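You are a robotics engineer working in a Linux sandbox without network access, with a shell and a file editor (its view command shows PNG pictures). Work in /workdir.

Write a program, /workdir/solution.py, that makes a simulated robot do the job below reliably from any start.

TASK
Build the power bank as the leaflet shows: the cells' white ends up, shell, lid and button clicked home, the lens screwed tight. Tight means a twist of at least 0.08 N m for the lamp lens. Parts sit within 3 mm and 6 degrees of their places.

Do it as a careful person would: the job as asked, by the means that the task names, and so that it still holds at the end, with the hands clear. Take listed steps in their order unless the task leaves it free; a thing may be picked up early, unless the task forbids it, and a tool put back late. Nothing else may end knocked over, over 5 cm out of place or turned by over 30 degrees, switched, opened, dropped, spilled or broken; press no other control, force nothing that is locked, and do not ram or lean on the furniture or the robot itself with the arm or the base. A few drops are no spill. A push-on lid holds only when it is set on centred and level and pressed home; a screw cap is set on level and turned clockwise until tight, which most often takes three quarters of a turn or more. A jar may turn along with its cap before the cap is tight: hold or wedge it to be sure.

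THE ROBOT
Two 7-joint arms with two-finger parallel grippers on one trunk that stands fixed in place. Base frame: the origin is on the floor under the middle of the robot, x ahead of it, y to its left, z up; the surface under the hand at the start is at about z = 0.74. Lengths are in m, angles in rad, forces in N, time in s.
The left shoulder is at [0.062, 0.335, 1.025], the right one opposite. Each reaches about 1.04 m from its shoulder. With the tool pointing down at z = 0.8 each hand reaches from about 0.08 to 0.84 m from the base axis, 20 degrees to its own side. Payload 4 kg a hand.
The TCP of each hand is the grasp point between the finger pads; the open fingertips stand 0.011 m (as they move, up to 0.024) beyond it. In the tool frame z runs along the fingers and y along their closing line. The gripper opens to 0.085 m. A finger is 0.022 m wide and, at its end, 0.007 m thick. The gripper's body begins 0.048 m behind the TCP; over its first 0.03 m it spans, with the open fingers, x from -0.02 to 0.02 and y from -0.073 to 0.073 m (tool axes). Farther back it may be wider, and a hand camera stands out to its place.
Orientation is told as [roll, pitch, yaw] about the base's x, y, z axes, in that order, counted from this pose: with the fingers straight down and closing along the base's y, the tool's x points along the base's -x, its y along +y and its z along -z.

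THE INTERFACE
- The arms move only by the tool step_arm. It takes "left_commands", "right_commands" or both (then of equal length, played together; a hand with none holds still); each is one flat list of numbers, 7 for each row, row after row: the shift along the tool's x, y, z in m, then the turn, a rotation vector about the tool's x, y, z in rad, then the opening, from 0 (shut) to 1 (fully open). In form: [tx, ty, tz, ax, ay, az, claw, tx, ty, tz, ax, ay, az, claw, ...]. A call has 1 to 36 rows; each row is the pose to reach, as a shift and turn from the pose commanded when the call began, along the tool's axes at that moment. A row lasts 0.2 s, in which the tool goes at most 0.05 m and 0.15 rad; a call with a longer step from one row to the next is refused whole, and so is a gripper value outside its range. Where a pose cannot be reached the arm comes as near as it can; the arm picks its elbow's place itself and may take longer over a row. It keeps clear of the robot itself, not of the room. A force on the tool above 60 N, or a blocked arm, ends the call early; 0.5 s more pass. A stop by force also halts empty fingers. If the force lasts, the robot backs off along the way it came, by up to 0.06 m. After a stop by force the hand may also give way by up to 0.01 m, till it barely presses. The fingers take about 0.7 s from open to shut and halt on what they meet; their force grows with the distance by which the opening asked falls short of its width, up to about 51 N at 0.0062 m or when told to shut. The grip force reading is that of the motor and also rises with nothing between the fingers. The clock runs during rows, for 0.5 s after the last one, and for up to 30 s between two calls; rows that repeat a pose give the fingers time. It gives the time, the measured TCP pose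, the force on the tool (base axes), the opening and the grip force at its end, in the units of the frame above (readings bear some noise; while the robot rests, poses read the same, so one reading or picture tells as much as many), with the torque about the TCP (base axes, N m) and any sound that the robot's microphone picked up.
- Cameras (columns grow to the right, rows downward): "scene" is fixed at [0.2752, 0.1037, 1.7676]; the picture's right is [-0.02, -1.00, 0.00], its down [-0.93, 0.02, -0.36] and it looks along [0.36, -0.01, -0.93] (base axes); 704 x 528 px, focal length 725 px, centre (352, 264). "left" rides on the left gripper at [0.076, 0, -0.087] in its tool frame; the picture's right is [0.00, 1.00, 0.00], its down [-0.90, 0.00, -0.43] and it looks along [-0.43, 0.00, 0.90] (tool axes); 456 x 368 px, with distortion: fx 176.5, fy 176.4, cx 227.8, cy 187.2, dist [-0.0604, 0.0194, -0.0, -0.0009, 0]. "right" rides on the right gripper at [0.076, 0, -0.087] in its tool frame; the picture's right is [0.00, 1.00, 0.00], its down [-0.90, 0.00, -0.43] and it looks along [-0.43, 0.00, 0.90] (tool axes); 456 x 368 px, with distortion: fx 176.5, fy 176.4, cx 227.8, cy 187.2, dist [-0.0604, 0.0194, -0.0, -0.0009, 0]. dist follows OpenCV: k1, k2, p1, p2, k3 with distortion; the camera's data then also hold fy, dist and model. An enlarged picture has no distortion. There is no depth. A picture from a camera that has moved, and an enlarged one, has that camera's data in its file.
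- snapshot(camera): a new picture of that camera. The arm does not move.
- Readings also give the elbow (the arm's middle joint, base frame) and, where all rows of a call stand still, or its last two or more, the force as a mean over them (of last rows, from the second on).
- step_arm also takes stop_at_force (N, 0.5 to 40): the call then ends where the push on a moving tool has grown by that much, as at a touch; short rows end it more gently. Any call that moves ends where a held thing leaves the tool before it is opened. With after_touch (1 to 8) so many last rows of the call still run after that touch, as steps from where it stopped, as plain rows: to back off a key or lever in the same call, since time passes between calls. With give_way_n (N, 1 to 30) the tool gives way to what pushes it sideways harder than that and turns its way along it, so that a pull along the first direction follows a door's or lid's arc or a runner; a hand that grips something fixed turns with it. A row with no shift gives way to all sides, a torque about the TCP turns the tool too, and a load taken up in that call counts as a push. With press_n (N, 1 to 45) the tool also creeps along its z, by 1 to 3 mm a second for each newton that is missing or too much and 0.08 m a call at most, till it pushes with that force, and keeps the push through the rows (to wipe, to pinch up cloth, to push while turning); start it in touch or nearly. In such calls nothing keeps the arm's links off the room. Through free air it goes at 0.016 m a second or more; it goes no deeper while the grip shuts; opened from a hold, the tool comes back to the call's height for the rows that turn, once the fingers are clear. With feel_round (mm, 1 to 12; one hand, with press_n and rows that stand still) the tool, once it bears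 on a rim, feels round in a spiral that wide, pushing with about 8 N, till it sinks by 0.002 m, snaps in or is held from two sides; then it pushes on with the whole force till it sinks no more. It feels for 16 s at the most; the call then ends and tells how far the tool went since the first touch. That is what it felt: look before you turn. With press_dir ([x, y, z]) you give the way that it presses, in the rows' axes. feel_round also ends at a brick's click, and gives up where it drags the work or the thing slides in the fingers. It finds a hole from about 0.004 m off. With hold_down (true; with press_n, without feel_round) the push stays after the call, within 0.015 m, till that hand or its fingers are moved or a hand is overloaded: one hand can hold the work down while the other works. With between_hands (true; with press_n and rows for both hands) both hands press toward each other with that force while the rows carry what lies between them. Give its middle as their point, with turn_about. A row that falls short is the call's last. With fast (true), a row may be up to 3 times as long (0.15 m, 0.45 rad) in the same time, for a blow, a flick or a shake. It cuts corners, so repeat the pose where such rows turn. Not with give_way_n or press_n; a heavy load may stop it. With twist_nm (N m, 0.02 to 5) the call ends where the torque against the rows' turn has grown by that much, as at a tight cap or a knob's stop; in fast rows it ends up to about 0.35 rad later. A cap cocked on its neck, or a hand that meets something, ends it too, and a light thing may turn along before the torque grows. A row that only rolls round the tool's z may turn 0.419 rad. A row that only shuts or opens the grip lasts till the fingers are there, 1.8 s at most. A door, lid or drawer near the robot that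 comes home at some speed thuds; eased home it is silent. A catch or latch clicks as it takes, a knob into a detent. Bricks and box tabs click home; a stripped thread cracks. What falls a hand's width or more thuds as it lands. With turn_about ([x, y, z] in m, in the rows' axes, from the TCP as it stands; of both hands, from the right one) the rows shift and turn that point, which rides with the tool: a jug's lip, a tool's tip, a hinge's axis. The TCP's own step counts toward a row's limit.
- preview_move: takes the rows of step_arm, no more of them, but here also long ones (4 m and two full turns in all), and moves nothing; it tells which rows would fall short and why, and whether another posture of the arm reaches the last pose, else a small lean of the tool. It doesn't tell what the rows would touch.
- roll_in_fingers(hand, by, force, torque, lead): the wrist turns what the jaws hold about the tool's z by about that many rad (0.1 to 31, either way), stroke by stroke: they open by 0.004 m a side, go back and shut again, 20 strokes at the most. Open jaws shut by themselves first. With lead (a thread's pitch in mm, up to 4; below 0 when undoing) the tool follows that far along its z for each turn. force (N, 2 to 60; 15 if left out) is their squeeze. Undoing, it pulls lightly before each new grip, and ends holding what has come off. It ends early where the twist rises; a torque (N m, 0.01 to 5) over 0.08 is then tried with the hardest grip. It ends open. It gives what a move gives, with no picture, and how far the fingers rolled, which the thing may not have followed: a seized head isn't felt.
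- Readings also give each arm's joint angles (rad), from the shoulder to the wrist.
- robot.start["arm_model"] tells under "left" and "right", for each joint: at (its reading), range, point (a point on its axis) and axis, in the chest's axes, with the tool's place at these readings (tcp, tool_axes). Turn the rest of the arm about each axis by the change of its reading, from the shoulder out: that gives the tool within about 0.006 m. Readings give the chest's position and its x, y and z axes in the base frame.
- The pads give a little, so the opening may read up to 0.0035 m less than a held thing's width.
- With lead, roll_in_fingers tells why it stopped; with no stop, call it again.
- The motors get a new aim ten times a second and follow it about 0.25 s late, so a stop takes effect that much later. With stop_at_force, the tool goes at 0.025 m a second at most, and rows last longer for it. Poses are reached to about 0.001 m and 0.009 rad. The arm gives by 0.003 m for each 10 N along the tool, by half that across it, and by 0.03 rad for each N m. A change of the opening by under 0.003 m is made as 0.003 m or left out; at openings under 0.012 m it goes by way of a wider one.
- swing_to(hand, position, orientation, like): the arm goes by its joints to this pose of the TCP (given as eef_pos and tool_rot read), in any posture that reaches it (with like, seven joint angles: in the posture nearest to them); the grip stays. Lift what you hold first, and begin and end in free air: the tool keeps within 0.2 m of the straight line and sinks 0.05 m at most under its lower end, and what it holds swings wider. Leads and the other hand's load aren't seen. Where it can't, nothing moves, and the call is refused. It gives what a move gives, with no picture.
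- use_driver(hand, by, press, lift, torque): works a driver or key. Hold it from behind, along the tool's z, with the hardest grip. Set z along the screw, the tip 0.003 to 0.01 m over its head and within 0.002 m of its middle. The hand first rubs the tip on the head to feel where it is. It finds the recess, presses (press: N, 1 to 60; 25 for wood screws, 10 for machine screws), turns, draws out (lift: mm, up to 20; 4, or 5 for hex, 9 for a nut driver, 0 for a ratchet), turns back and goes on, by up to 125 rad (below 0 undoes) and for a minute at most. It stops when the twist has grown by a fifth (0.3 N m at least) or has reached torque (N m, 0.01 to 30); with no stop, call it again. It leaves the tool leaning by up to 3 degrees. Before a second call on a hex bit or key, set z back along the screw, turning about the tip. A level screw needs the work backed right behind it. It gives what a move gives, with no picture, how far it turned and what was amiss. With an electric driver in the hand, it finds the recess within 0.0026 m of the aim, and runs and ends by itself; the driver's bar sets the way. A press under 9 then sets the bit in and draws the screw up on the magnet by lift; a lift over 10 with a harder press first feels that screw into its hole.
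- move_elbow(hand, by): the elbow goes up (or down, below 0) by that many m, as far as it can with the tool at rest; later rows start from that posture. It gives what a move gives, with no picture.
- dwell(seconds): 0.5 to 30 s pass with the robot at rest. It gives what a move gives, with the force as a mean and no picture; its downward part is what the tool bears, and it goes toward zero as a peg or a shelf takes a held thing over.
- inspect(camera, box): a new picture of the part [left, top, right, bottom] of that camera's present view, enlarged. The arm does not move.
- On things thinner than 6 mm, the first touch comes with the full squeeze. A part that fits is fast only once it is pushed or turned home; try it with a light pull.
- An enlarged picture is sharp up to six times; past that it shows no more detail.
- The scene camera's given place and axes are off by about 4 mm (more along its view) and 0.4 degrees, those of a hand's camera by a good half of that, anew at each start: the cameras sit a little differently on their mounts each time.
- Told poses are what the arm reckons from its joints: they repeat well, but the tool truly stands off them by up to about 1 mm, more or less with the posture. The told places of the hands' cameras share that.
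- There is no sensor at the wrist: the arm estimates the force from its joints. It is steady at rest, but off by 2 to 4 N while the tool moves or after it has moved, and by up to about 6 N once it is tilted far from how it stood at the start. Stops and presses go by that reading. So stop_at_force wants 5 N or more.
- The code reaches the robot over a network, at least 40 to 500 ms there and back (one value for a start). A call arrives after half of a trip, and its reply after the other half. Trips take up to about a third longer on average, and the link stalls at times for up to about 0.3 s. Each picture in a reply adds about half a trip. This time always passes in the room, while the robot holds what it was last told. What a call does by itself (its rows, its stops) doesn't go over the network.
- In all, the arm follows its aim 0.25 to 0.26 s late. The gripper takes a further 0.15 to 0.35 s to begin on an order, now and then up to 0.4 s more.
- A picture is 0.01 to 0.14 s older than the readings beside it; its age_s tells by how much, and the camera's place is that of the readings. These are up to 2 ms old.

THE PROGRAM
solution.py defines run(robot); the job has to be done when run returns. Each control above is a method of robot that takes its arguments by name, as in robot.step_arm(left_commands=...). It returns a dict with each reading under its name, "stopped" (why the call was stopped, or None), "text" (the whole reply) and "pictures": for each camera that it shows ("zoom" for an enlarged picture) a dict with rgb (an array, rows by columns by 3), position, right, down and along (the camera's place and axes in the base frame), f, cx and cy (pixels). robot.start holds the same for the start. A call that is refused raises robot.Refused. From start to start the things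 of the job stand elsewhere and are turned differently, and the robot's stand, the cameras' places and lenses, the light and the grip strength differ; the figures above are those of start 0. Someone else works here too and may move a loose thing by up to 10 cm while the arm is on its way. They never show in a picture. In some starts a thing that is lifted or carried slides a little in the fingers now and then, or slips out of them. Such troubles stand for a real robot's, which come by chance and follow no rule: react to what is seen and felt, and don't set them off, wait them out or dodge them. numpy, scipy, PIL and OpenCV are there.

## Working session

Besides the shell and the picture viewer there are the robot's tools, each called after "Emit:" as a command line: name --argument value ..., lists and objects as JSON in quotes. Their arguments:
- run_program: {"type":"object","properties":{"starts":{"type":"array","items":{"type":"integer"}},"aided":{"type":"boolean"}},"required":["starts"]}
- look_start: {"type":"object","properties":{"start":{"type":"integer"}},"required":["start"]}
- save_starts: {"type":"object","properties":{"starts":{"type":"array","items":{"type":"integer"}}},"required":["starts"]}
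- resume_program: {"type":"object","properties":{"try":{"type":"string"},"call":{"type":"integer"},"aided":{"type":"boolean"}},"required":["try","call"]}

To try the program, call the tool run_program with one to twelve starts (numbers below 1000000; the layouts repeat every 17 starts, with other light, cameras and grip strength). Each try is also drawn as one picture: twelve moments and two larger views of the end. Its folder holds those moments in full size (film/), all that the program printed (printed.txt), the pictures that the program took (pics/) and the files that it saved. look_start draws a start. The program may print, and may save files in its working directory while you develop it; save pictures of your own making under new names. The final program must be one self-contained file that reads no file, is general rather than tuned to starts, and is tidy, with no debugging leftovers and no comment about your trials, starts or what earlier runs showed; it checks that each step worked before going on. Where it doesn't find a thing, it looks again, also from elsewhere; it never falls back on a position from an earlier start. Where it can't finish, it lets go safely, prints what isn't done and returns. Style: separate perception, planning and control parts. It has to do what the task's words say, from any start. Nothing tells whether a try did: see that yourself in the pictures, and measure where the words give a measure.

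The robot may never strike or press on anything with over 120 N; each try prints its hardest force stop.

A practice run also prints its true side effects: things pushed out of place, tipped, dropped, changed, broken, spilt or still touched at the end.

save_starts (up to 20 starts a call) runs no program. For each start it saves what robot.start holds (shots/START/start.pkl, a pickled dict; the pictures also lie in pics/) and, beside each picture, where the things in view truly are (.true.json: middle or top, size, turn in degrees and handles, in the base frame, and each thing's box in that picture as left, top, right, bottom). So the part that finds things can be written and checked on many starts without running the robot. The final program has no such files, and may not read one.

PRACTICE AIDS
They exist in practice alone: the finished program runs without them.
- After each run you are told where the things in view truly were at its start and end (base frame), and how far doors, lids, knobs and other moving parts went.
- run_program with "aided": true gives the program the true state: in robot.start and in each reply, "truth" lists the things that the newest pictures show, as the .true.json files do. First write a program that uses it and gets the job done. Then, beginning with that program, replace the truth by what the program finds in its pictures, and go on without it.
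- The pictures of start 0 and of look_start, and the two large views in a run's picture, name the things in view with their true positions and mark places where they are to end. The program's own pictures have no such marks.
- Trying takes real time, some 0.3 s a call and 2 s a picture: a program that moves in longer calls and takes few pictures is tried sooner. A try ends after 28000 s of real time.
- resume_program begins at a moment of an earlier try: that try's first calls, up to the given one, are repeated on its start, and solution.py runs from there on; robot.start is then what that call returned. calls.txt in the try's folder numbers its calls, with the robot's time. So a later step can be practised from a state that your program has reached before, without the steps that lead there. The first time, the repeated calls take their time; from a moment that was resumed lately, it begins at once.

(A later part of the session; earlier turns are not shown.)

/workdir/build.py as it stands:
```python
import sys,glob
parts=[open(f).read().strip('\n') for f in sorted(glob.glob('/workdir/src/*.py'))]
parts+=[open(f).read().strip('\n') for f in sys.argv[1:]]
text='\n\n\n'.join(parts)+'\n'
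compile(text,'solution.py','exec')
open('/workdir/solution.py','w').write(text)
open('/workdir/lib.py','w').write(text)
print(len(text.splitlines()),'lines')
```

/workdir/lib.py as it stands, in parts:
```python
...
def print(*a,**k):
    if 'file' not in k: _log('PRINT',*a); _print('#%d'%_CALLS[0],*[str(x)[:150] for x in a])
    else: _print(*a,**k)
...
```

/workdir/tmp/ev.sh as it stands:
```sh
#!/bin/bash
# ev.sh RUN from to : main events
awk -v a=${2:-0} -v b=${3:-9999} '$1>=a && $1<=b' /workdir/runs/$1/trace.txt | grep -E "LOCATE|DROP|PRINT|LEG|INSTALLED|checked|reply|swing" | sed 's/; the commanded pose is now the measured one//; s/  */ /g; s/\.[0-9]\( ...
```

Emit:
run_program --starts '[124,125,126,127,128,129,130,131,132,133,134,135]' --aided false

```text
start 124: the program ran to its end; ended at 1162 s after 552 calls; force stops 0; side effects: none; picture: runs/030_start124/film.png
truly, at the start (base frame, m): lithium cell middle [0.502, 0.219, 0.778], turned 95.0 degrees; lithium cell middle [0.428, 0.482, 0.749], turned 83.0 degrees; lithium cell middle [0.47, 0.344, 0.778], turned -174.0 degrees; lithium cell middle [0.752, -0.026, 0.778], turned -47.0 degrees; lithium cell middle [0.632, 0.039, 0.778], turned 99.0 degrees; lithium cell middle [0.716, 0.386, 0.778], turned 79.0 degrees; contact cover middle [0.718, 0.159, 0.755], turned 121.0 degrees; charging board middle [0.685, -0.03, 0.759], turned -90.0 degrees; power bank shell middle [0.565, -0.035, 0.783], turned -94.0 degrees; power bank lid middle [0.74, -0.173, 0.756], turned -172.0 degrees; power button middle [0.507, -0.106, 0.753], turned 71.0 degrees; lamp lens middle [0.496, 0.076, 0.755], turned 90.0 degrees; cell holder middle [0.595, 0.13, 0.756], turned -90.0 degrees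; green work mat middle [0.61, 0.13, 0.747], turned -90.0 degrees
truly, at the end (base frame, m): lithium cell middle [0.607, 0.153, 0.783], turned 14.0 degrees; lithium cell middle [0.584, 0.154, 0.783], turned -57.0 degrees; lithium cell middle [0.584, 0.13, 0.783], turned -174.0 degrees; lithium cell middle [0.584, 0.106, 0.783], turned 32.0 degrees; lithium cell middle [0.607, 0.13, 0.783], turned 111.0 degrees; lithium cell middle [0.607, 0.106, 0.783], turned -11.0 degrees; contact cover middle [0.596, 0.13, 0.818], turned 90.0 degrees; charging board middle [0.595, 0.13, 0.825], turned -90.0 degrees; power bank shell middle [0.595, 0.13, 0.795], turned -90.0 degrees; power bank lid middle [0.595, 0.13, 0.838], turned -90.0 degrees; power button middle [0.595, 0.103, 0.844], turned 90.0 degrees; lamp lens middle [0.595, 0.153, 0.852], turned 91.0 degrees; mini computer middle [0.492, 0.747, 0.774], turned -90.0 degrees; white plug middle [0.377, 0.719, 0.751], turned -90.0 degrees; white lead middle [0.284, 0.765, 0.749]
#92 cell: stopped in row 4 (left hand): the held thing left the tool; the commanded pose is now the measured one
#220 cell: stopped in row 18 (left hand): the held thing left the tool; the commanded pose is now the measured one
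#369 lid: stopped in row 13 (right hand): the held thing left the tool; the commanded pose is now the measured one
#465 button: stopped in row 3 (right hand): the held thing left the tool; the commanded pose is now the measured one
calls 552 sim 1162 cpu 166 elbow-wall 0.15

start 125: the program ran to its end; ended at 1032 s after 478 calls; force stops 0; side effects: none; picture: runs/030_start125/film.png
truly, at the start (base frame, m): lithium cell middle [0.547, -0.056, 0.778], turned 27.0 degrees; lithium cell middle [0.562, 0.448, 0.749], turned 4.0 degrees; lithium cell middle [0.527, 0.248, 0.778], turned 72.0 degrees; lithium cell middle [0.712, 0.001, 0.778], turned 148.0 degrees; lithium cell middle [0.673, 0.237, 0.778], turned 149.0 degrees; lithium cell middle [0.626, 0.349, 0.778], turned -25.0 degrees; contact cover middle [0.753, 0.27, 0.755], turned 99.0 degrees; charging board middle [0.735, -0.08, 0.759], turned -90.0 degrees; power bank shell middle [0.635, -0.044, 0.774], turned -157.0 degrees; power bank lid middle [0.79, -0.257, 0.755], turned 160.0 degrees; power button middle [0.529, -0.205, 0.753], turned 35.0 degrees; lamp lens middle [0.679, -0.226, 0.755], turned 148.0 degrees; cell holder middle [0.645, 0.08, 0.756], turned -90.0 degrees; green work mat middle [0.66, 0.08, 0.747], turned -90.0 degrees
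truly, at the end (base frame, m): lithium cell middle [0.635, 0.079, 0.783], turned 57.0 degrees; lithium cell middle [0.634, 0.103, 0.783], turned -101.0 degrees; lithium cell middle [0.657, 0.056, 0.783], turned -3.0 degrees; lithium cell middle [0.657, 0.079, 0.783], turned 134.0 degrees; lithium cell middle [0.657, 0.103, 0.783], turned -116.0 degrees; contact cover middle [0.646, 0.079, 0.818], turned 90.0 degrees; charging board middle [0.645, 0.079, 0.825], turned -90.0 degrees; power bank shell middle [0.646, 0.08, 0.795], turned 90.0 degrees; power bank lid middle [0.646, 0.08, 0.838], turned -90.0 degrees; power button middle [0.645, 0.053, 0.844], turned 89.0 degrees; lamp lens middle [0.646, 0.103, 0.852], turned -180.0 degrees; mini computer middle [0.542, 0.697, 0.774], turned -90.0 degrees
calls 478 sim 1032 cpu 94 elbow-wall 0.19

start 126: the program ran to its end; ended at 1178 s after 501 calls; force stops 0; side effects: none; picture: runs/030_start126/film.png
truly, at the start (base frame, m): lithium cell middle [0.558, 0.18, 0.778], turned -74.0 degrees; lithium cell middle [0.516, 0.259, 0.778], turned 58.0 degrees; lithium cell middle [0.561, 0.07, 0.778], turned 37.0 degrees; lithium cell middle [0.71, 0.027, 0.778], turned 155.0 degrees; lithium cell middle [0.681, 0.145, 0.778], turned -104.0 degrees; lithium cell middle [0.709, 0.219, 0.778], turned 55.0 degrees; contact cover middle [0.784, 0.125, 0.755], turned -94.0 degrees; charging board middle [0.735, -0.18, 0.759], turned -90.0 degrees; power bank shell middle [0.619, -0.126, 0.774], turned 109.0 degrees; power bank lid middle [0.514, -0.178, 0.756], turned 155.0 degrees; power button middle [0.47, -0.326, 0.747], turned 111.0 degrees; lamp lens middle [0.78, -0.316, 0.755],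 turned -166.0 degrees; cell holder middle [0.645, -0.02, 0.756], turned -90.0 degrees; green work mat middle [0.66, -0.02, 0.747], turned -90.0 degrees
truly, at the end (base frame, m): lithium cell middle [0.657, -0.044, 0.783], turned -33.0 degrees; lithium cell middle [0.634, -0.019, 0.783], turned 74.0 degrees; lithium cell middle [0.634, -0.043, 0.783], turned 37.0 degrees; lithium cell middle [0.657, -0.02, 0.783], turned -119.0 degrees; lithium cell middle [0.658, 0.004, 0.783], turned -82.0 degrees; contact cover middle [0.646, -0.02, 0.818], turned -90.0 degrees; charging board middle [0.645, -0.02, 0.825], turned -90.0 degrees; power bank shell middle [0.645, -0.02, 0.795], turned 90.0 degrees; power bank lid middle [0.645, -0.02, 0.838], turned -90.0 degrees; power button middle [0.645, -0.047, 0.844], turned 90.0 degrees; lamp lens middle [0.646, 0.003, 0.852], turned -137.0 degrees; white plug middle [0.427, 0.569, 0.751], turned -90.0 degrees; mini computer middle [0.542, 0.597, 0.774], turned -90.0 degrees; white plug middle [0.427, 0.661, 0.751], turned -90.0 degrees; white lead middle [0.334, 0.615, 0.749]; brown work mat middle [0.43, 0.825, 0.747], turned -90.0 degrees
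#135 cell: stopped in row 15 (left hand): the held thing left the tool; the commanded pose is now the measured one
calls 501 sim 1178 cpu 100 elbow-wall 0.23

start 127: the program ran to its end; ended at 1055 s after 512 calls; force stops 0; side effects: none; picture: runs/030_start127/film.png
truly, at the start (base frame, m): lithium cell middle [0.589, 0.117, 0.778], turned -76.0 degrees; lithium cell middle [0.523, 0.359, 0.778], turned -168.0 degrees; lithium cell middle [0.555, 0.406, 0.778], turned 92.0 degrees; lithium cell middle [0.665, 0.199, 0.778], turned -54.0 degrees; lithium cell middle [0.741, 0.016, 0.778], turned 128.0 degrees; lithium cell middle [0.599, 0.334, 0.778], turned 47.0 degrees; contact cover middle [0.772, 0.179, 0.755], turned 117.0 degrees; charging board middle [0.735, -0.08, 0.759], turned -90.0 degrees; power bank shell middle [0.631, -0.023, 0.774], turned -28.0 degrees; power bank lid middle [0.722, -0.239, 0.756], turned -66.0 degrees; power button middle [0.454, -0.135, 0.747], turned 164.0 degrees; lamp lens middle [0.797, -0.221, 0.755], turned -41.0 degrees; cell holder middle [0.645, 0.08, 0.756], turned -90.0 degrees; green work mat middle [0.66, 0.08, 0.747], turned -90.0 degrees
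truly, at the end (base frame, m): lithium cell middle [0.658, 0.104, 0.783], turned -151.0 degrees; lithium cell middle [0.634, 0.08, 0.783], turned -168.0 degrees; lithium cell middle [0.657, 0.056, 0.783], turned 1.0 degrees; lithium cell middle [0.657, 0.08, 0.783], turned -68.0 degrees; lithium cell middle [0.634, 0.056, 0.783], turned -155.0 degrees; lithium cell middle [0.635, 0.104, 0.783], turned 2.0 degrees; contact cover middle [0.646, 0.08, 0.818], turned 89.0 degrees; power bank shell middle [0.646, 0.08, 0.795], turned -90.0 degrees; power bank lid middle [0.646, 0.08, 0.838], turned -90.0 degrees; power button middle [0.645, 0.053, 0.844], turned -90.0 degrees; lamp lens middle [0.646, 0.103, 0.852], turned 20.0 degrees; white plug middle [0.427, 0.669, 0.751], turned -90.0 degrees; mini computer middle [0.542, 0.697, 0.774], turned -90.0 degrees; white lead middle [0.333, 0.715, 0.749]; white plug middle [0.427, 0.761, 0.751], turned -90.0 degrees
calls 512 sim 1055 cpu 120 elbow-wall 0.19

start 128: the program ran to its end; ended at 1122 s after 484 calls; force stops 0; side effects: none; picture: runs/030_start128/film.png
truly, at the start (base frame, m): lithium cell middle [0.483, 0.202, 0.778], turned -15.0 degrees; lithium cell middle [0.524, 0.38, 0.778], turned 31.0 degrees; lithium cell middle [0.526, 0.131, 0.778], turned -171.0 degrees; lithium cell middle [0.627, 0.23, 0.778], turned 70.0 degrees; lithium cell middle [0.582, 0.218, 0.778], turned -170.0 degrees; lithium cell middle [0.706, 0.345, 0.778], turned 105.0 degrees; contact cover middle [0.677, 0.114, 0.755], turned 86.0 degrees; charging board middle [0.685, -0.08, 0.759], turned -90.0 degrees; power bank shell middle [0.598, -0.061, 0.774], turned 36.0 degrees; power bank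 lid middle [0.655, -0.229, 0.756], turned 46.0 degrees; power button middle [0.38, -0.132, 0.747], turned 79.0 degrees; lamp lens middle [0.499, -0.099, 0.755], turned 135.0 degrees; cell holder middle [0.595, 0.08, 0.756], turned -90.0 degrees; green work mat middle [0.61, 0.08, 0.747], turned -90.0 degrees
truly, at the end (base frame, m): lithium cell middle [0.607, 0.056, 0.783], turned -89.0 degrees; lithium cell middle [0.584, 0.056, 0.783], turned 81.0 degrees; lithium cell middle [0.585, 0.103, 0.783], turned 173.0 degrees; lithium cell middle [0.584, 0.08, 0.783], turned 76.0 degrees; lithium cell middle [0.607, 0.08, 0.783], turned -180.0 degrees; lithium cell middle [0.607, 0.103, 0.783], turned 16.0 degrees; contact cover middle [0.596, 0.079, 0.818], turned -90.0 degrees; charging board middle [0.596, 0.079, 0.825], turned -90.0 degrees; power bank shell middle [0.596, 0.08, 0.795], turned -90.0 degrees; power bank lid middle [0.596, 0.08, 0.838], turned -90.0 degrees; power button middle [0.596, 0.053, 0.844], turned 90.0 degrees; lamp lens middle [0.596, 0.103, 0.852], turned 151.0 degrees; mini computer middle [0.492, 0.697, 0.774], turned -90.0 degrees; white plug middle [0.377, 0.669, 0.751], turned -90.0 degrees; white lead middle [0.284, 0.715, 0.749]
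#86 cell: the fingers did not get hold of the cell
#174 cell: stopped in row 7 (left hand): the held thing left the tool; the commanded pose is now the measured one
#201 cell: the fingers did not get hold of the cell
#268 cover: stopped in row 21 (left hand): the held thing left the tool; the commanded pose is now the measured one
calls 484 sim 1122 cpu 116 elbow-wall 0.19

start 129: the program ran to its end; ended at 2271 s after 917 calls; force stops 0; side effects: none; picture: runs/030_start129/film.png
truly, at the start (base frame, m): lithium cell middle [0.523, 0.015, 0.778], turned -88.0 degrees; lithium cell middle [0.5, 0.085, 0.778], turned -101.0 degrees; lithium cell middle [0.451, 0.196, 0.772], turned 30.0 degrees; lithium cell middle [0.704, -0.054, 0.778], turned 8.0 degrees; lithium cell middle [0.636, 0.098, 0.778], turned 3.0 degrees; lithium cell middle [0.563, 0.392, 0.749], turned -180.0 degrees; contact cover middle [0.694, 0.126, 0.755], turned 93.0 degrees; charging board middle [0.685, -0.13, 0.759], turned -90.0 degrees; power bank shell middle [0.598, -0.139, 0.774], turned -15.0 degrees; power bank lid middle [0.525, -0.057, 0.756], turned 179.0 degrees; power button middle [0.515, -0.267, 0.753], turned -95.0 degrees; lamp lens middle [0.5, -0.145, 0.755], turned -67.0 degrees; cell holder middle [0.595, 0.03, 0.756], turned -90.0 degrees; green work mat middle [0.61, 0.03, 0.747], turned -90.0 degrees; power bank leaflet middle [0.879, 0.047, 0.873], turned -92.0 degrees
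truly, at the end (base frame, m): lithium cell middle [0.612, 0.006, 0.783], turned -148.0 degrees; lithium cell middle [0.589, 0.03, 0.783], turned -73.0 degrees; lithium cell middle [0.612, 0.03, 0.783], turned 12.0 degrees; lithium cell middle [0.588, 0.006, 0.783], turned 27.0 degrees; lithium cell middle [0.612, 0.054, 0.783], turned -58.0 degrees; lithium cell middle [0.588, 0.054, 0.783], turned -169.0 degrees; contact cover middle [0.6, 0.03, 0.818], turned 90.0 degrees; charging board middle [0.6, 0.03, 0.825], turned -90.0 degrees; power bank shell middle [0.6, 0.03, 0.795], turned 90.0 degrees; power bank lid middle [0.6, 0.03, 0.839], turned -90.0 degrees; power button middle [0.517, -0.267, 0.753], turned -95.0 degrees; lamp lens middle [0.502, -0.145, 0.755], turned -67.0 degrees; mini computer middle [0.492, 0.647, 0.774], turned -90.0 degrees; white plug middle [0.377, 0.619, 0.751], turned -90.0 degrees
#118 cell: the fingers did not get hold of the cell
#263 board: stopped in row 12 (right hand): the held thing left the tool; the commanded pose is now the measured one
#579 lid: it did not click home
#628 lid: it did not click home
#678 lid: it did not click home
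#735 lid: it did not click home
#785 lid: it did not click home
#835 lid: it did not click home
#885 lid: it did not click home
#913 lid: it does not show in its place
#915 Stopped: the lid could not be built in. Not done: lid, lens, button.
calls 917 sim 2270 cpu 1047 elbow-wall 0.21

start 130: the program ran to its end; ended at 1312 s after 594 calls; force stops 0; side effects: none; picture: runs/030_start130/film.png
truly, at the start (base frame, m): lithium cell middle [0.472, -0.074, 0.749], turned -90.0 degrees; lithium cell middle [0.581, 0.109, 0.778], turned -83.0 degrees; lithium cell middle [0.553, 0.354, 0.778], turned 31.0 degrees; lithium cell middle [0.633, 0.147, 0.778], turned -73.0 degrees; lithium cell middle [0.748, 0.154, 0.778], turned -2.0 degrees; lithium cell middle [0.617, 0.302, 0.778], turned 170.0 degrees; contact cover middle [0.743, 0.29, 0.755], turned -68.0 degrees; charging board middle [0.735, -0.08, 0.759], turned -90.0 degrees; power bank shell middle [0.731, 0.034, 0.774], turned 85.0 degrees; power bank lid middle [0.788, -0.252, 0.755], turned 165.0 degrees; power button middle [0.494, -0.25, 0.747], turned 100.0 degrees; lamp lens middle [0.799, -0.18, 0.755], turned 145.0 degrees; cell holder middle [0.645, 0.08, 0.756], turned -90.0 degrees; green work mat middle [0.66, 0.08, 0.747], turned -90.0 degrees
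truly, at the end (base frame, m): lithium cell middle [0.635, 0.104, 0.783], turned -102.0 degrees; lithium cell middle [0.658, 0.08, 0.783], turned -83.0 degrees; lithium cell middle [0.634, 0.056, 0.783], turned 76.0 degrees; lithium cell middle [0.634, 0.08, 0.783], turned -58.0 degrees; lithium cell middle [0.657, 0.056, 0.783], turned -49.0 degrees; lithium cell middle [0.657, 0.104, 0.783], turned 80.0 degrees; contact cover middle [0.646, 0.08, 0.818], turned -90.0 degrees; charging board middle [0.646, 0.079, 0.825], turned -90.0 degrees; power bank shell middle [0.646, 0.08, 0.795], turned 89.0 degrees; power bank lid middle [0.646, 0.08, 0.838], turned -91.0 degrees; power button middle [0.645, 0.053, 0.844], turned -91.0 degrees; lamp lens middle [0.646, 0.103, 0.852], turned -155.0 degrees; white plug middle [0.427, 0.669, 0.751], turned -90.0 degrees; mini computer middle [0.542, 0.697, 0.774], turned -90.0 degrees; white lead middle [0.333, 0.715, 0.749]; white plug middle [0.427, 0.761, 0.751], turned -90.0 degrees
calls 594 sim 1312 cpu 184 elbow-wall 0.19

start 131: the program ran to its end; ended at 979 s after 475 calls; force stops 0; side effects: none; picture: runs/030_start131/film.png
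truly, at the start (base frame, m): lithium cell middle [0.541, -0.002, 0.778], turned -18.0 degrees; lithium cell middle [0.541, 0.282, 0.778], turned -13.0 degrees; lithium cell middle [0.554, 0.063, 0.778], turned 146.0 degrees; lithium cell middle [0.747, 0.134, 0.778], turned -54.0 degrees; lithium cell middle [0.8, -0.013, 0.778], turned -123.0 degrees; lithium cell middle [0.624, 0.351, 0.778], turned 83.0 degrees; contact cover middle [0.706, 0.265, 0.755], turned -65.0 degrees; charging board middle [0.735, -0.08, 0.759], turned -90.0 degrees; power bank shell middle [0.616, -0.044, 0.774], turned 36.0 degrees; power bank lid middle [0.764, -0.251, 0.756], turned -84.0 degrees; power button middle [0.483, -0.128, 0.747], turned 59.0 degrees; lamp lens middle [0.498, -0.07, 0.752], turned -42.0 degrees; cell holder middle [0.645, 0.08, 0.756], turned -90.0 degrees; green work mat middle [0.66, 0.08, 0.747], turned -90.0 degrees
truly, at the end (base frame, m): lithium cell middle [0.634, 0.079, 0.783], turned 15.0 degrees; lithium cell middle [0.657, 0.055, 0.783], turned -103.0 degrees; lithium cell middle [0.657, 0.08, 0.783], turned 143.0 degrees; lithium cell middle [0.658, 0.103, 0.783], turned -100.0 degrees; lithium cell middle [0.634, 0.055, 0.783], turned 127.0 degrees; contact cover middle [0.646, 0.079, 0.818], turned -90.0 degrees; charging board middle [0.645, 0.079, 0.825], turned -90.0 degrees; power bank shell middle [0.646, 0.08, 0.795], turned -90.0 degrees; power bank lid middle [0.646, 0.08, 0.838], turned -90.0 degrees; power button middle [0.645, 0.053, 0.844], turned 89.0 degrees; lamp lens middle [0.646, 0.103, 0.852], turned -56.0 degrees; white plug middle [0.427, 0.669, 0.751], turned -90.0 degrees; mini computer middle [0.542, 0.697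, 0.774], turned -90.0 degrees; white lead middle [0.334, 0.715, 0.749]; white plug middle [0.427, 0.761, 0.751], turned -90.0 degrees
calls 475 sim 979 cpu 127 elbow-wall 0.19

start 132: the program ran to its end; ended at 753 s after 362 calls; force stops 0; side effects: none; picture: runs/030_start132/film.png
truly, at the start (base frame, m): lithium cell middle [0.491, 0.112, 0.778], turned -79.0 degrees; lithium cell middle [0.487, 0.338, 0.778], turned -4.0 degrees; lithium cell middle [0.499, 0.282, 0.778], turned -32.0 degrees; lithium cell middle [0.739, -0.026, 0.778], turned -148.0 degrees; lithium cell middle [0.68, 0.131, 0.778], turned 11.0 degrees; lithium cell middle [0.646, 0.361, 0.778], turned -17.0 degrees; contact cover middle [0.629, 0.228, 0.755], turned 167.0 degrees; charging board middle [0.685, -0.08, 0.759], turned -90.0 degrees; power bank shell middle [0.565, -0.085, 0.783], turned -94.0 degrees; power bank lid middle [0.704, -0.23, 0.756], turned -98.0 degrees; power button middle [0.433, -0.196, 0.747], turned 24.0 degrees; lamp lens middle [0.582, -0.239, 0.755], turned 85.0 degrees; cell holder middle [0.595, 0.08, 0.756], turned -90.0 degrees; green work mat middle [0.61, 0.08, 0.747], turned -90.0 degrees; power bank leaflet middle [0.883, 0.133, 0.873], turned -91.0 degrees
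truly, at the end (base frame, m): lithium cell middle [0.607, 0.056, 0.783], turned -140.0 degrees; lithium cell middle [0.584, 0.08, 0.783], turned -4.0 degrees; lithium cell middle [0.607, 0.104, 0.783], turned -109.0 degrees; lithium cell middle [0.583, 0.056, 0.783], turned -131.0 degrees; lithium cell middle [0.607, 0.08, 0.783], turned -4.0 degrees; lithium cell middle [0.585, 0.104, 0.783], turned -62.0 degrees; contact cover middle [0.596, 0.08, 0.818], turned 89.0 degrees; charging board middle [0.596, 0.08, 0.825], turned -91.0 degrees; power bank shell middle [0.595, 0.08, 0.795], turned -90.0 degrees; power bank lid middle [0.595, 0.08, 0.838], turned -90.0 degrees; power button middle [0.595, 0.053, 0.844], turned 0.0 degrees; lamp lens middle [0.596, 0.103, 0.852], turned 102.0 degrees; mini computer middle [0.492, 0.697, 0.774], turned -90.0 degrees; white plug middle [0.377, 0.669, 0.751], turned -90.0 degrees
calls 362 sim 753 cpu 84 elbow-wall 0.19

start 133: the program ran to its end; ended at 1078 s after 508 calls; force stops 0; side effects: none; picture: runs/030_start133/film.png
truly, at the start (base frame, m): lithium cell middle [0.552, -0.006, 0.778], turned -75.0 degrees; lithium cell middle [0.527, 0.423, 0.778], turned 75.0 degrees; lithium cell middle [0.592, 0.279, 0.778], turned 23.0 degrees; lithium cell middle [0.769, 0.194, 0.778], turned -159.0 degrees; lithium cell middle [0.71, 0.212, 0.778], turned 3.0 degrees; lithium cell middle [0.683, 0.447, 0.778], turned 127.0 degrees; contact cover middle [0.702, 0.301, 0.755], turned 154.0 degrees; charging board middle [0.735, -0.03, 0.759], turned -90.0 degrees; power bank shell middle [0.645, 0.009, 0.774], turned 40.0 degrees; power bank lid middle [0.653, -0.203, 0.756], turned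 -170.0 degrees; power button middle [0.511, -0.176, 0.753], turned 51.0 degrees; lamp lens middle [0.781, -0.152, 0.755], turned 78.0 degrees; cell holder middle [0.645, 0.13, 0.756], turned -90.0 degrees; green work mat middle [0.66, 0.13, 0.747], turned -90.0 degrees
truly, at the end (base frame, m): lithium cell middle [0.634, 0.131, 0.783], turned -44.0 degrees; lithium cell middle [0.657, 0.106, 0.783], turned -63.0 degrees; lithium cell middle [0.658, 0.131, 0.783], turned 20.0 degrees; lithium cell middle [0.634, 0.106, 0.783], turned -69.0 degrees; lithium cell middle [0.658, 0.155, 0.783], turned -72.0 degrees; contact cover middle [0.646, 0.13, 0.818], turned 90.0 degrees; charging board middle [0.646, 0.13, 0.825], turned -90.0 degrees; power bank shell middle [0.646, 0.13, 0.795], turned -90.0 degrees; power bank lid middle [0.646, 0.13, 0.838], turned -90.0 degrees; power button middle [0.646, 0.103, 0.844], turned 90.0 degrees; lamp lens middle [0.646, 0.153, 0.852], turned 126.0 degrees; white plug middle [0.427, 0.719, 0.751], turned -90.0 degrees; mini computer middle [0.542, 0.747, 0.774], turned -90.0 degrees
#88 cell: stopped in row 13 (left hand): the held thing left the tool; the commanded pose is now the measured one
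#325 shell: stopped in row 4 (left hand): the held thing left the tool; the commanded pose is now the measured one
calls 508 sim 1078 cpu 118 elbow-wall 0.15

start 134: the program ran to its end; ended at 826 s after 344 calls; force stops 0; side effects: none; picture: runs/030_start134/film.png
truly, at the start (base frame, m): lithium cell middle [0.537, 0.335, 0.778], turned 72.0 degrees; lithium cell middle [0.49, 0.164, 0.778], turned -136.0 degrees; lithium cell middle [0.491, 0.093, 0.778], turned 50.0 degrees; lithium cell middle [0.686, -0.029, 0.778], turned -48.0 degrees; lithium cell middle [0.638, 0.101, 0.778], turned -133.0 degrees; lithium cell middle [0.738, 0.278, 0.778], turned 12.0 degrees; contact cover middle [0.677, 0.245, 0.755], turned 76.0 degrees; charging board middle [0.685, -0.13, 0.759], turned -90.0 degrees; power bank shell middle [0.576, -0.147, 0.774], turned -140.0 degrees; power bank lid middle [0.697, -0.309, 0.755], turned 154.0 degrees; power button middle [0.469, -0.193, 0.753], turned -161.0 degrees; lamp lens middle [0.584, -0.266, 0.755], turned -24.0 degrees; cell holder middle [0.595, 0.03, 0.756], turned -90.0 degrees; green work mat middle [0.61, 0.03, 0.747], turned -90.0 degrees
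truly, at the end (base frame, m): lithium cell middle [0.607, 0.053, 0.783], turned -18.0 degrees; lithium cell middle [0.607, 0.029, 0.783], turned -151.0 degrees; lithium cell middle [0.584, 0.005, 0.783], turned 49.0 degrees; lithium cell middle [0.607, 0.005, 0.783], turned 13.0 degrees; lithium cell middle [0.584, 0.053, 0.783], turned -149.0 degrees; lithium cell middle [0.584, 0.03, 0.783], turned 12.0 degrees; contact cover middle [0.596, 0.029, 0.818], turned -90.0 degrees; charging board middle [0.596, 0.029, 0.825], turned -90.0 degrees; power bank shell middle [0.596, 0.03, 0.795], turned 90.0 degrees; power bank lid middle [0.596, 0.03, 0.838], turned -90.0 degrees; power button middle [0.596, 0.003, 0.844], turned 180.0 degrees; lamp lens middle [0.596, 0.053, 0.852], turned 9.0 degrees; mini computer middle [0.492, 0.647, 0.774], turned -90.0 degrees; white plug middle [0.377, 0.619, 0.751], turned -90.0 degrees; white plug middle [0.377, 0.711, 0.751], turned -90.0 degrees; white lead middle [0.284, 0.665, 0.749]
calls 344 sim 826 cpu 73 elbow-wall 0.23

start 135: the program ran to its end; ended at 704 s after 342 calls; force stops 0; side effects: none; picture: runs/030_start135/film.png
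truly, at the start (base frame, m): lithium cell middle [0.532, 0.084, 0.778], turned -149.0 degrees; lithium cell middle [0.515, 0.357, 0.778], turned -28.0 degrees; lithium cell middle [0.503, 0.302, 0.778], turned -84.0 degrees; lithium cell middle [0.676, 0.027, 0.778], turned -48.0 degrees; lithium cell middle [0.717, 0.076, 0.778], turned 125.0 degrees; lithium cell middle [0.715, 0.264, 0.778], turned -146.0 degrees; contact cover middle [0.654, 0.246, 0.755], turned -109.0 degrees; charging board middle [0.685, -0.13, 0.759], turned -90.0 degrees; power bank shell middle [0.582, -0.126, 0.774], turned -67.0 degrees; power bank lid middle [0.693, -0.278, 0.756], turned 42.0 degrees; power button middle [0.475, -0.257, 0.753], turned 164.0 degrees; lamp lens middle [0.502, -0.098, 0.755], turned 29.0 degrees; cell holder middle [0.595, 0.03, 0.756], turned -90.0 degrees; green work mat middle [0.61, 0.03, 0.747], turned -90.0 degrees
truly, at the end (base frame, m): lithium cell middle [0.607, 0.054, 0.783], turned 151.0 degrees; lithium cell middle [0.607, 0.006, 0.783], turned -118.0 degrees; lithium cell middle [0.584, 0.054, 0.783], turned -128.0 degrees; lithium cell middle [0.584, 0.03, 0.783], turned -18.0 degrees; lithium cell middle [0.607, 0.03, 0.783], turned -177.0 degrees; contact cover middle [0.596, 0.03, 0.818], turned 90.0 degrees; charging board middle [0.595, 0.03, 0.825], turned -90.0 degrees; power bank shell middle [0.595, 0.03, 0.795], turned -90.0 degrees; power bank lid middle [0.595, 0.03, 0.838], turned -90.0 degrees; power button middle [0.595, 0.003, 0.844], turned 180.0 degrees; lamp lens middle [0.596, 0.053, 0.852], turned 46.0 degrees; mini computer middle [0.492, 0.647, 0.774], turned -90.0 degrees; white plug middle [0.377, 0.619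, 0.751], turned -90.0 degrees; white plug middle [0.377, 0.711, 0.751], turned -90.0 degrees; white lead middle [0.283, 0.665, 0.749]
calls 342 sim 704 cpu 68 elbow-wall 0.23
```

```bash
cd /workdir && python3 build.py; tmp/ev.sh 030_start129 240 640 | grep -v swing | cut -c1-140; cat tmp/tr.sh; sed -n 1,90p dev/trace.py
```

```text
2152 lines
 252 500 INSTALLED cover
 252 500 LEG board [ 685 -128 759] t0 right w16 0>0 standing [510 180 751] c2 1.6s
 263 525 reply step_arm stopped in row 12 (right hand): the held thing left the tool []
 263 525 PRINT board: stopped in row 12 (right hand): the held thing left the tool
 279 554 LOCATE board <80> <81> <82> board [511 38 843] t107 s0.37 e41 55s
 290 608 LOCATE board <83> <84> <85> board [549 78 780] t87 s0.53 e37 77s
 301 661 LOCATE board <86> <87> <88> board [540 46 758] t49 s0.50 e82 114s
 312 714 LOCATE board <89> <90> <91> board [534 53 825] t166 s0.44 e108 56s
 323 767 LOCATE board <92> <93> <94> board [510 35 843] t104 s0.34 e39 53s
 336 833 LOCATE board <95> <96> <97> board [753 307 772] t107 s0.52 e53 24s
 351 887 LOCATE board <100> <101> <102> board [761 270 764] t102 s0.42 e85 27s
 397 994 LEG board [549 78 780] t87 left w16 58>30 standing [510 180 751] c3 1.2s
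 402 1006 checked board [547 52. 751] t180 doubt 
 414 1032 LOCATE board <119> <120> <121> board [758 271 771. ] t96 s0.48 e30 27s
 425 1082 LOCATE board <122> <123> <124> board [543 47 755] t10 s0.95 e156 55s
 425 1082 LEG board [543 47 755] t10 right w16 25>15 standing [560 181. 751] c2 1.2s
 430 1124 checked board [543 47 755] t10 
 444 1148 LEG board [560 181. 751] t0 left w16 0>0 seating c0 0.3s
 465 1187 INSTALLED board
 465 1187 LEG shell [ 599 -137 774] t90 right w74 0>0 standing [ 612. -238 774. ] c5 2.1s
 484 1228 LEG shell [ 612. -238 774. ] t90 right w2 45>45 standing [ 612. -238 783. ] c2 2.1s
 502 1265 LEG shell [ 612. -238 783. ] t0 right w56 0>0 seating c0 0.3s
 525 1313 reply step_arm ['heard: snap']
 527 1317 INSTALLED shell
 527 1317 LEG lid [524 -55 756] t0 right w56 0>0 seating c0 0.2s
 544 1348 reply step_arm ['heard: snap']
 546 1350 INSTALLED lid
 567 1391 reply step_arm stopped in row 5 (right hand): the held thing left the tool []
 578 1413 reply step_arm stopped in row 5 (right hand): the held thing left the tool []
 579 1414 PRINT lid: it did not click home
 594 1439 LOCATE lid <152> <153> <154> lid [597 31 838] t0 s0.97 e270 66s
 595 1439 INSTALLED lid
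 628 1536 PRINT lid: it did not click home
#!/bin/bash
# tr.sh RUN from to  (call numbers)
awk -v a=$2 -v b=$3 '$1>=a && $1<=b' /workdir/runs/$1/trace.txt | grep -v ' sweep <' | sed 's/; the commanded pose is now the measured one//; s/  */ /g' | cut -c1-150
# ---- dev tracing hooks
import pickle as _pk, time as _time, os as _os, sys as _sys, traceback as _tb
np.set_printoptions(suppress=True,precision=1,linewidth=200,legacy='1.25')
_LOG=open('trace.txt','w'); _N=[0]; _T=[0.0]; _TRUTH={}; _CALLS=[0]; _REC=[]; _ELB=[9.]; _MAT=[0.]
def _log(*a): print('%4d %5.0f'%(_CALLS[0],_T[0]),*a,file=_LOG,flush=True)
_print=print
def print(*a,**k):
    if 'file' not in k: _log('PRINT',*a); _print('#%d'%_CALLS[0],*[str(x)[:150] for x in a])
    else: _print(*a,**k)
class _Spy:
    def __init__(s,r): s.r=r; s.start=r.start; s.Refused=r.Refused
    def __getattr__(s,n):
        f=getattr(s.r,n)
        def g(**k):
            r=f(**k); _CALLS[0]+=1; _T[0]=r.get('time',_T[0]); s.last=r
            if 'truth' in r: _TRUTH['now']=r['truth']
            t=r.get('text','')
            if r.get('stopped') or 'heard' in t: _log('    reply',n,(r.get('stopped') or '')[:170],[l for l in t.split('\n') if 'heard' in l])
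            if 'press_n' in k:
                sd='left' if 'left_commands' in k else 'right'; _log('  press',k['press_n'],np.array(r[sd+'_eef_pos'])*1e3,'F',np.array(r[sd+'_force']),'w%.1f'%(r[sd+'_width']*1e3))
            if 'right_elbow' in r: _REC.append(dict(call=_CALLS[0],**{x:r[x] for x in r if x.startswith(('left_','right_'))})); _ELB[0]=min(_ELB[0],r['right_elbow'][1])
            if n=='dwell': _log('    dwell')
            if n=='roll_in_fingers': _log('    rolled',r.get('fingers rolled'),r.get('strokes'),r.get('left_eef_pos'),r.get('right_eef_pos'))
            return r
        return g
def _save(view,parts,tag,**extra):
    _N[0]+=1
    _REC.append(dict(n=_N[0],tag=tag,jpg=cv2.imencode('.png',view.rgb.astype(np.uint8))[1],f=view.focal,c=view.centre,camera=view.camera,tool=view.tool,fingers=view.fingers,parts=[(p.kind.name,p.pose) for p in parts],others=[(p.kind.name,p.pose) for p in view.parts],truth=_TRUTH.get('now'),**extra))
    return '<%d>'%_N[0]
def _err(p):
    ts=[t for t in _TRUTH.get('now') or [] if p.kind.name in t['name'] and (p.kind is not CELL or 'lith' in t['name'])]
    if not ts: return ''
    t=min(ts,key=lambda t:np.linalg.norm(p.middle-t['centre'])); return 'err%s tilt %s'%((p.middle-t['centre'])*1e3,t['tilt'])
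def _d(p): return '%s %s t%.0f'%(p.kind.name,p.middle*1e3,angle_between(p.pose[:3,2],Z)/DEG)
_U=np.r_[[MM]*3,[DEG]*3]
_identify=identify
def identify(view,bench,kinds,point):
    f=_identify(view,bench,kinds,point)
    if not f.parts: _log("  identify",_save(view,[],"identify",kinds=[k.name for k in kinds],point=point,mat=bench.mat),"none"); return f
    p=f.parts[0]
    _log('  identify',_save(view,[p],'identify',kinds=[k.name for k in kinds],point=point,mat=bench.mat),_d(p),'s%.2f'%f.support,_err(p) if f.support>.4 else len(kinds)); return f
_locate=locate
def locate(views,bench,kind,point,radius,hints):
    t0=_time.process_time(); f=_locate(views,bench,kind,point,radius,hints)
    _log('  LOCATE',kind.name,*[_save(v,f.parts,'locate',kind=kind.name,point=point,mat=bench.mat,hints=[h.pose for h in hints],call0=_CALLS[0],radius=radius) for v in views],*([_d(f.parts[0]),'s%.2f e%.0f'%(f.support,f.extent),_err(f.parts[0])] if f.parts else []),'%.0fs'%(_time.process_time()-t0)); return f
_masks=colour_masks
def colour_masks(view,bench):
    _log('  sweep',_save(view,bench.things(),'sweep',mat=bench.mat)); return _masks(view,bench)
_fit_held=fit_held
def fit_held(view,guess):
    f=_fit_held(view,guess); T=inverse(view.tool); a=T@guess.pose; b=T@aligned(f.parts[0],guess.pose)
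    _log('  held',_save(view,f.parts,'held',guess=guess.pose),guess.kind.name,'s%.2f'%f.support,(apply(b,guess.kind.middle)-apply(a,guess.kind.middle))*1e3,turn_vector(b[:3,:3]@a[:3,:3].T)/DEG,_err(f.parts[0])); return f
_cb=Scout.check_built
def check_built(self,part):
    global polish
    keep=polish; got=[]
    def spy(views,*a): got.append(views[0]); return keep(views,*a)
    polish=spy
    try: f=_cb(self,part)
    finally: polish=keep
    _log('  built',_save(got[0],f.parts,'built',guess=part.pose),part.kind.name,'s%.2f e%.0f'%(f.support,f.extent),difference(part.pose,f.pose)/_U,_err(f.parts[0])); return f
Scout.check_built=check_built
def _wrap(cls,name,after):
    f=getattr(cls,name)
    def g(self,*a,**k):
        t0=_time.process_time(); r=f(self,*a,**k); m=after(self,r,_time.process_time()-t0,*a,**k)
        if m: _log(*m)
        return r
    setattr(cls,name,g)
_tl=lambda T:round(angle_between(T[:3,2],-Z)/DEG)
_wrap(Planner,'next_leg',lambda s,l,dt,parts,seat:('LEG',_d(l.part),l.side,'w%.0f'%(l.grip.width*1e3),'%d>%d'%(_tl(l.tool),_tl(l.goal@l.grip.tool)),l.ending,apply(l.goal,l.part.kind.middle)*1e3 if l.ending!='seating' else '','c%.1f %.1fs'%(l.cost,dt)) if l else('NO LEG',))
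_wrap(Arm,'feel_to',lambda s,r,dt,goal,**k:('  feel',r,s.side[0],'left',(s.pose[:3,3]-goal[:3,3])*1e3,'F',np.array(s.robot.last[s.side+'_force']),'w%.1f'%(s.width*1e3),'q',s.joints))
_wrap(Builder,'take',lambda s,r,dt,leg:('  took w%.1f'%(s.robot.arm.width*1e3),))
_wrap(Builder,'note_built',lambda s,r,dt,seat,*a,**k:('INSTALLED',seat.kind.name))
_wrap(Scout,'examine',lambda s,r,dt,p:('  examined',_d(p),p.told_apart))
_wrap(Scout,'check',lambda s,r,dt,p:('  checked',_d(p),_err(p),'doubt' if p.doubtful else '','' if r else 'GONE') if p.studied or p.doubtful or not r else None)
_wrap(Robot,'set_up',lambda s,r,dt:_MAT.__setitem__(0,s.bench.mat[1,3]))
_wrap(Arm,'swing',lambda s,r,dt,g:('  swing',s.side,s.joints))
_wrap(Arm,'calibrate',lambda s,r,dt:('cal',difference(CAMERA_MOUNT,s.mount)/_U))
_run=run
def run(robot):
    try: _run(_Spy(robot))
    except Exception: _log(_tb.format_exc()); _print(_tb.format_exc()[-900:])
    finally: _pk.dump(_REC,open('rec.pkl','wb')); _print('calls',_CALLS[0],'sim %.0f cpu %.0f elbow-wall %.2f'%(_T[0],_time.process_time(),_ELB[0]-_MAT[0]+.61))
```

View /workdir/runs/030_start129/film.png

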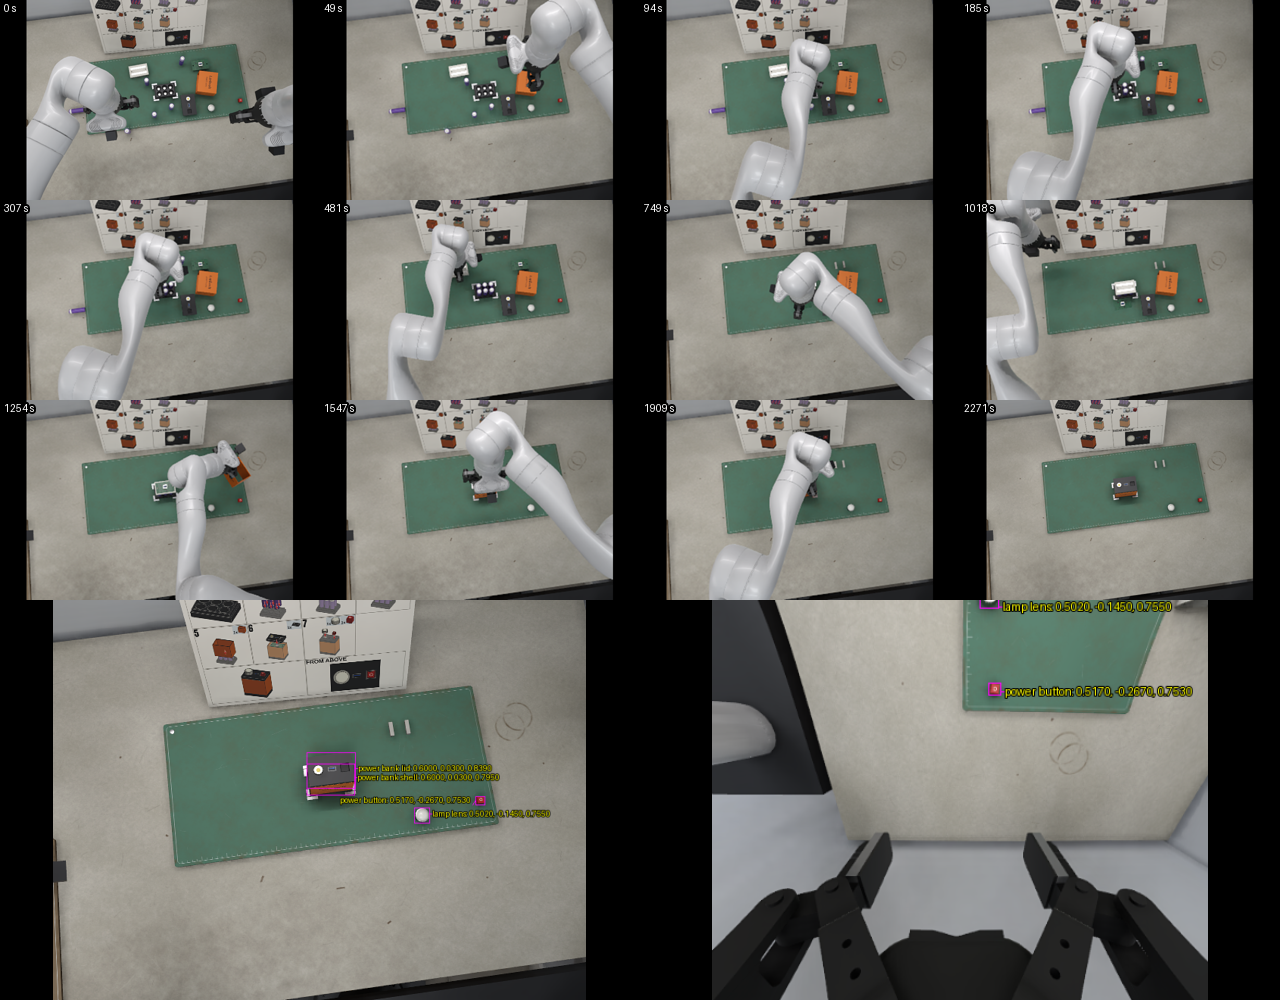

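```bash
cd /workdir && tmp/tr.sh 030_start129 515 580 | cut -c1-130; sed -n 541,550p runs/030_start129/calls.txt; echo; echo "--- a normal lid"; n=$(grep -n "INSTALLED lid" runs/030_start132/trace.txt | head -1 | awk '{print $2}'); tmp/tr.sh 030_start132 $((n-8)) $((n+10)) | cut -c1-130
```

```text
 517 1291 held <145> shell s0.90 [-0.2 0.1 0.7] [-0.2 0.2 -0.2] 
 520 1302 feel True r left [ 0.4 -0.1 2.8] F [ 1.1 -2. 8.3] w56.0 q [ 0.6 1. 0.1 0.9 -0.1 1.2 1. ]
 521 1304 press 15 [596.8 31.4 829.5] F [-0.4 -2.4 14.9] w56.0
 522 1306 press 25 [597. 31.6 829.1] F [-3.3 -4.5 24.5] w56.0
 523 1308 press 32 [597.1 31.7 829.1] F [-5.7 -6.3 31.5] w56.0
 524 1310 press 39 [597.3 31.8 828.9] F [-8.1 -7.9 38.2] w56.0
 525 1313 reply step_arm ['heard: snap']
 525 1313 press 45 [596.7 31.3 828. ] F [-10.7 -9. 45. ] w56.0
 527 1317 INSTALLED shell
 527 1317 LEG lid [524.7 -55.7 756.4] t0 right w56 0>0 seating c0.0 0.2s
 530 1323 identify <146> lid [526.5 -56.6 756.8] t0 s0.90 
 533 1329 feel True r left [ 0.1 -0. 0.8] F [ 1.3 -0.1 -0.5] w68.3 q [ 0.7 0.9 0.4 1.5 -0.4 0.8 -0.2]
 535 1333 took w56.0
 538 1339 built <148> shell s0.97 e78 [ 0.1 0.3 0.2 -0. -0. -0.2] 
 541 1342 held <149> lid s0.94 [ 0.2 0. -0.1] [ 0.5 0.3 -0.3] 
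 543 1346 feel True r left [ 0.2 -0. 2.6] F [-2.4 0.1 2.7] w56.0 q [ 0.6 1. 0.1 0.9 -0. 1.2 1. ]
 544 1348 reply step_arm ['heard: snap']
 546 1350 built <150> lid s1.00 e109 [-0.3 -0.1 0.9 -0. 0. -0.1] 
 546 1350 INSTALLED lid
 550 1357 feel True r left [-0.1 -0.4 2.7] F [-1.3 -0.8 4.9] w27.6 q [ 0.6 1. 0.1 0.9 -0.1 1.3 1. ]
 551 1359 press 15 [596.5 30.7 867.2] F [-3.9 -2.8 14.5] w28.0
 552 1361 press 25 [596.6 30.7 867.1] F [-5.6 -4.7 24.8] w28.0
 553 1363 press 32 [596.8 30.8 866.9] F [-7.9 -6.5 32.6] w28.3
 554 1366 press 39 [597. 31. 866.8] F [-9.8 -8. 39.4] w28.7
 555 1368 press 45 [597.2 31.1 866.7] F [-11.4 -9.1 44.9] w28.7
 561 1379 feel True r left [0.5 0.4 2.6] F [-1.4 -0.8 3.7] w28.0 q [ 0.6 1. 0.1 0.9 -0. 1.3 1. ]
 562 1381 press 15 [597.2 31.4 867. ] F [-4.5 -3.1 15.8] w28.3
 563 1383 press 25 [597.2 31.3 866.9] F [-5.4 -3.9 24.6] w28.7
 564 1386 press 32 [597.4 31.4 866.8] F [-7.2 -5.5 31.3] w28.7
 565 1388 press 39 [597.1 31.5 866.9] F [-9.4 -7.2 38.3] w28.0
 566 1390 press 45 [597.2 31.6 866.8] F [-11.4 -8.8 44.7] w28.0
 567 1391 reply step_arm stopped in row 5 (right hand): the held thing left the tool []
 572 1400 feel True r left [ 0.3 -0.3 2.6] F [-1.7 -2.6 4.2] w28.0 q [ 0.6 1. 0. 0.9 -0. 1.3 1. ]
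 573 1402 press 15 [596.9 30.5 867. ] F [-4.5 -3.9 14.9] w28.3
 574 1404 press 25 [597.1 30.5 866.9] F [-7.3 -6.1 25.6] w28.7
 575 1407 press 32 [597.1 30.6 866.8] F [-7.9 -7.3 31.9] w28.7
 576 1409 press 39 [596.9 30.6 866.9] F [-10.5 -8.4 38.3] w27.6
 577 1411 press 45 [597. 30.6 866.8] F [-12.4 -9.7 44.9] w27.6
 578 1413 reply step_arm stopped in row 5 (right hand): the held thing left the tool []
 579 1414 PRINT lid: it did not click home
541 1342.1 s inspect
542 1343.6 s step_arm
543 1346.2 s step_arm
544 1347.6 s step_arm
545 1349.6 s step_arm
546 1349.7 s inspect
547 1351.4 s step_arm
548 1353.1 s step_arm
549 1354.5 s step_arm
550 1356.7 s step_arm

--- a normal lid
 276 534 built <78> shell s0.97 e78 [ 0.5 1.1 -0.1 0. -0. 0.7] 
 279 538 held <79> lid s0.94 [-0.1 0. 0.5] [-0.1 -0.4 -0.1] 
 281 542 feel True r left [0.3 0.1 3.1] F [ 0.6 -0.1 7.1] w56.0 q [ 0.6 1.1 -0. 0.7 0. 1.3 0.9]
 284 546 built <80> lid s1.00 e109 [-0.3 0.2 1. -0. -0.2 -0.1] 
 284 546 INSTALLED lid
 288 553 feel True r left [0.8 0.7 2.3] F [-1.3 -1.3 7.7] w28.2 q [ 0.6 1.1 -0. 0.7 0. 1.4 0.9]
 289 555 press 15 [596.8 80.1 866.7] F [-2.1 -2.7 15.1] w28.2
 290 557 reply step_arm ['heard: snap']
 290 557 press 25 [597. 79.7 865.6] F [-6. -5.4 25.4] w28.5
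 292 562 LEG lens [ 582.8 -239.3 755.5] t0 right w28 0>0 standing [ 561.1 -129.8 755.5] c2.1 2.1s
```

```bash
cd /workdir && grep -n "class Seat" -A48 src/b_models.py
```

```text
334:class Seat:
335-    """A part's place on another, and how it gets there.
336-
337-    The part comes to rest that far above its place until it is fastened: by a "push" while it is still held,
338-    by a "press" of the fingertips, press_gap apart, or by a "screw" thread.
339-    Between cells the fingers close across a given direction, and stand aside to clear the neighbours.
340-    """
341-    kind: Kind
342-    base: Kind
343-    place: tuple
344-    rest: float = 0.0
345-    fastening: str = None
346-    press_gap: float = 0.0
347-    across: np.ndarray = None
348-    aside: tuple = (0, 0)
349-
350-    def on(self, base_pose):
351-        return base_pose @ make_pose(np.array(self.place) * MM)
352-
353-
354-STEPS = [
355-    Seat(CELL, HOLDER, (0, 11.5, 5)),
356-    Seat(CELL, HOLDER, (0, -11.5, 5), across=X),
357-    Seat(CELL, HOLDER, (24, 11.5, 5), across=Y),
358-    Seat(CELL, HOLDER, (-24, 11.5, 5), across=Y),
359-    Seat(CELL, HOLDER, (24, -11.5, 5), across=unit(X + Y), aside=(4.6, -4.6)),
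360-    Seat(CELL, HOLDER, (-24, -11.5, 5), across=unit(X - Y), aside=(-4.6, -4.6)),
361-    Seat(COVER, HOLDER, (0, 0, 63)),
362-    Seat(BOARD, COVER, (0, 0, 11)),
363-    Seat(SHELL, COVER, (0, 0, -51), rest=1 * MM, fastening="push"),
364-    Seat(LID, SHELL, (0, 0, 69.2), rest=1 * MM, fastening="press", press_gap=28 * MM),
365-    Seat(LENS, LID, (-23, 0, 14.8), rest=2 * MM, fastening="screw"),
366-    Seat(BUTTON, LID, (27, 0, 8.8), rest=1 * MM, fastening="press"),
367-]
```

```bash
cd /workdir && cat > dev/pull.py <<'EOF'
def run(robot):
    def show(tag,r):
        t={x['name'].split()[-1]:(x['centre'],x['tilt']) for x in r.get('truth',[]) if x['name'].split()[-1] in('lid','shell','board','cover')}
        print(tag,np.round(np.array(r['right_eef_pos'])*1e3,1),r['right_force'],r['right_width'],r.get('stopped'),[l for l in r['text'].split('\n') if 'heard' in l],t)
    def rows(zs,w,**k): return robot.step_arm(right_commands=[v for z in zs for v in (0,0,z,0,0,0,w/.085)],**k)
    show('start',robot.start); print(robot.start['text'][:700])
    show('close',rows([0,0],.049))
    for k in range(4): show('up',rows([-.001,-.002,-.002,-.002],.049))
    for k in range(4): show('down',rows([.001,.002,.002,.002],.049))
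    for f in (10,15,25,32,39,45): show('press %d'%f,rows([0]*8,.049,press_n=f))
    show('open',rows([0,0],.064))
    show('away',rows([-.02,-.04,-.06,-.06],.064))
EOF
python3 build.py dev/pull.py
```

```text
2166 lines
```

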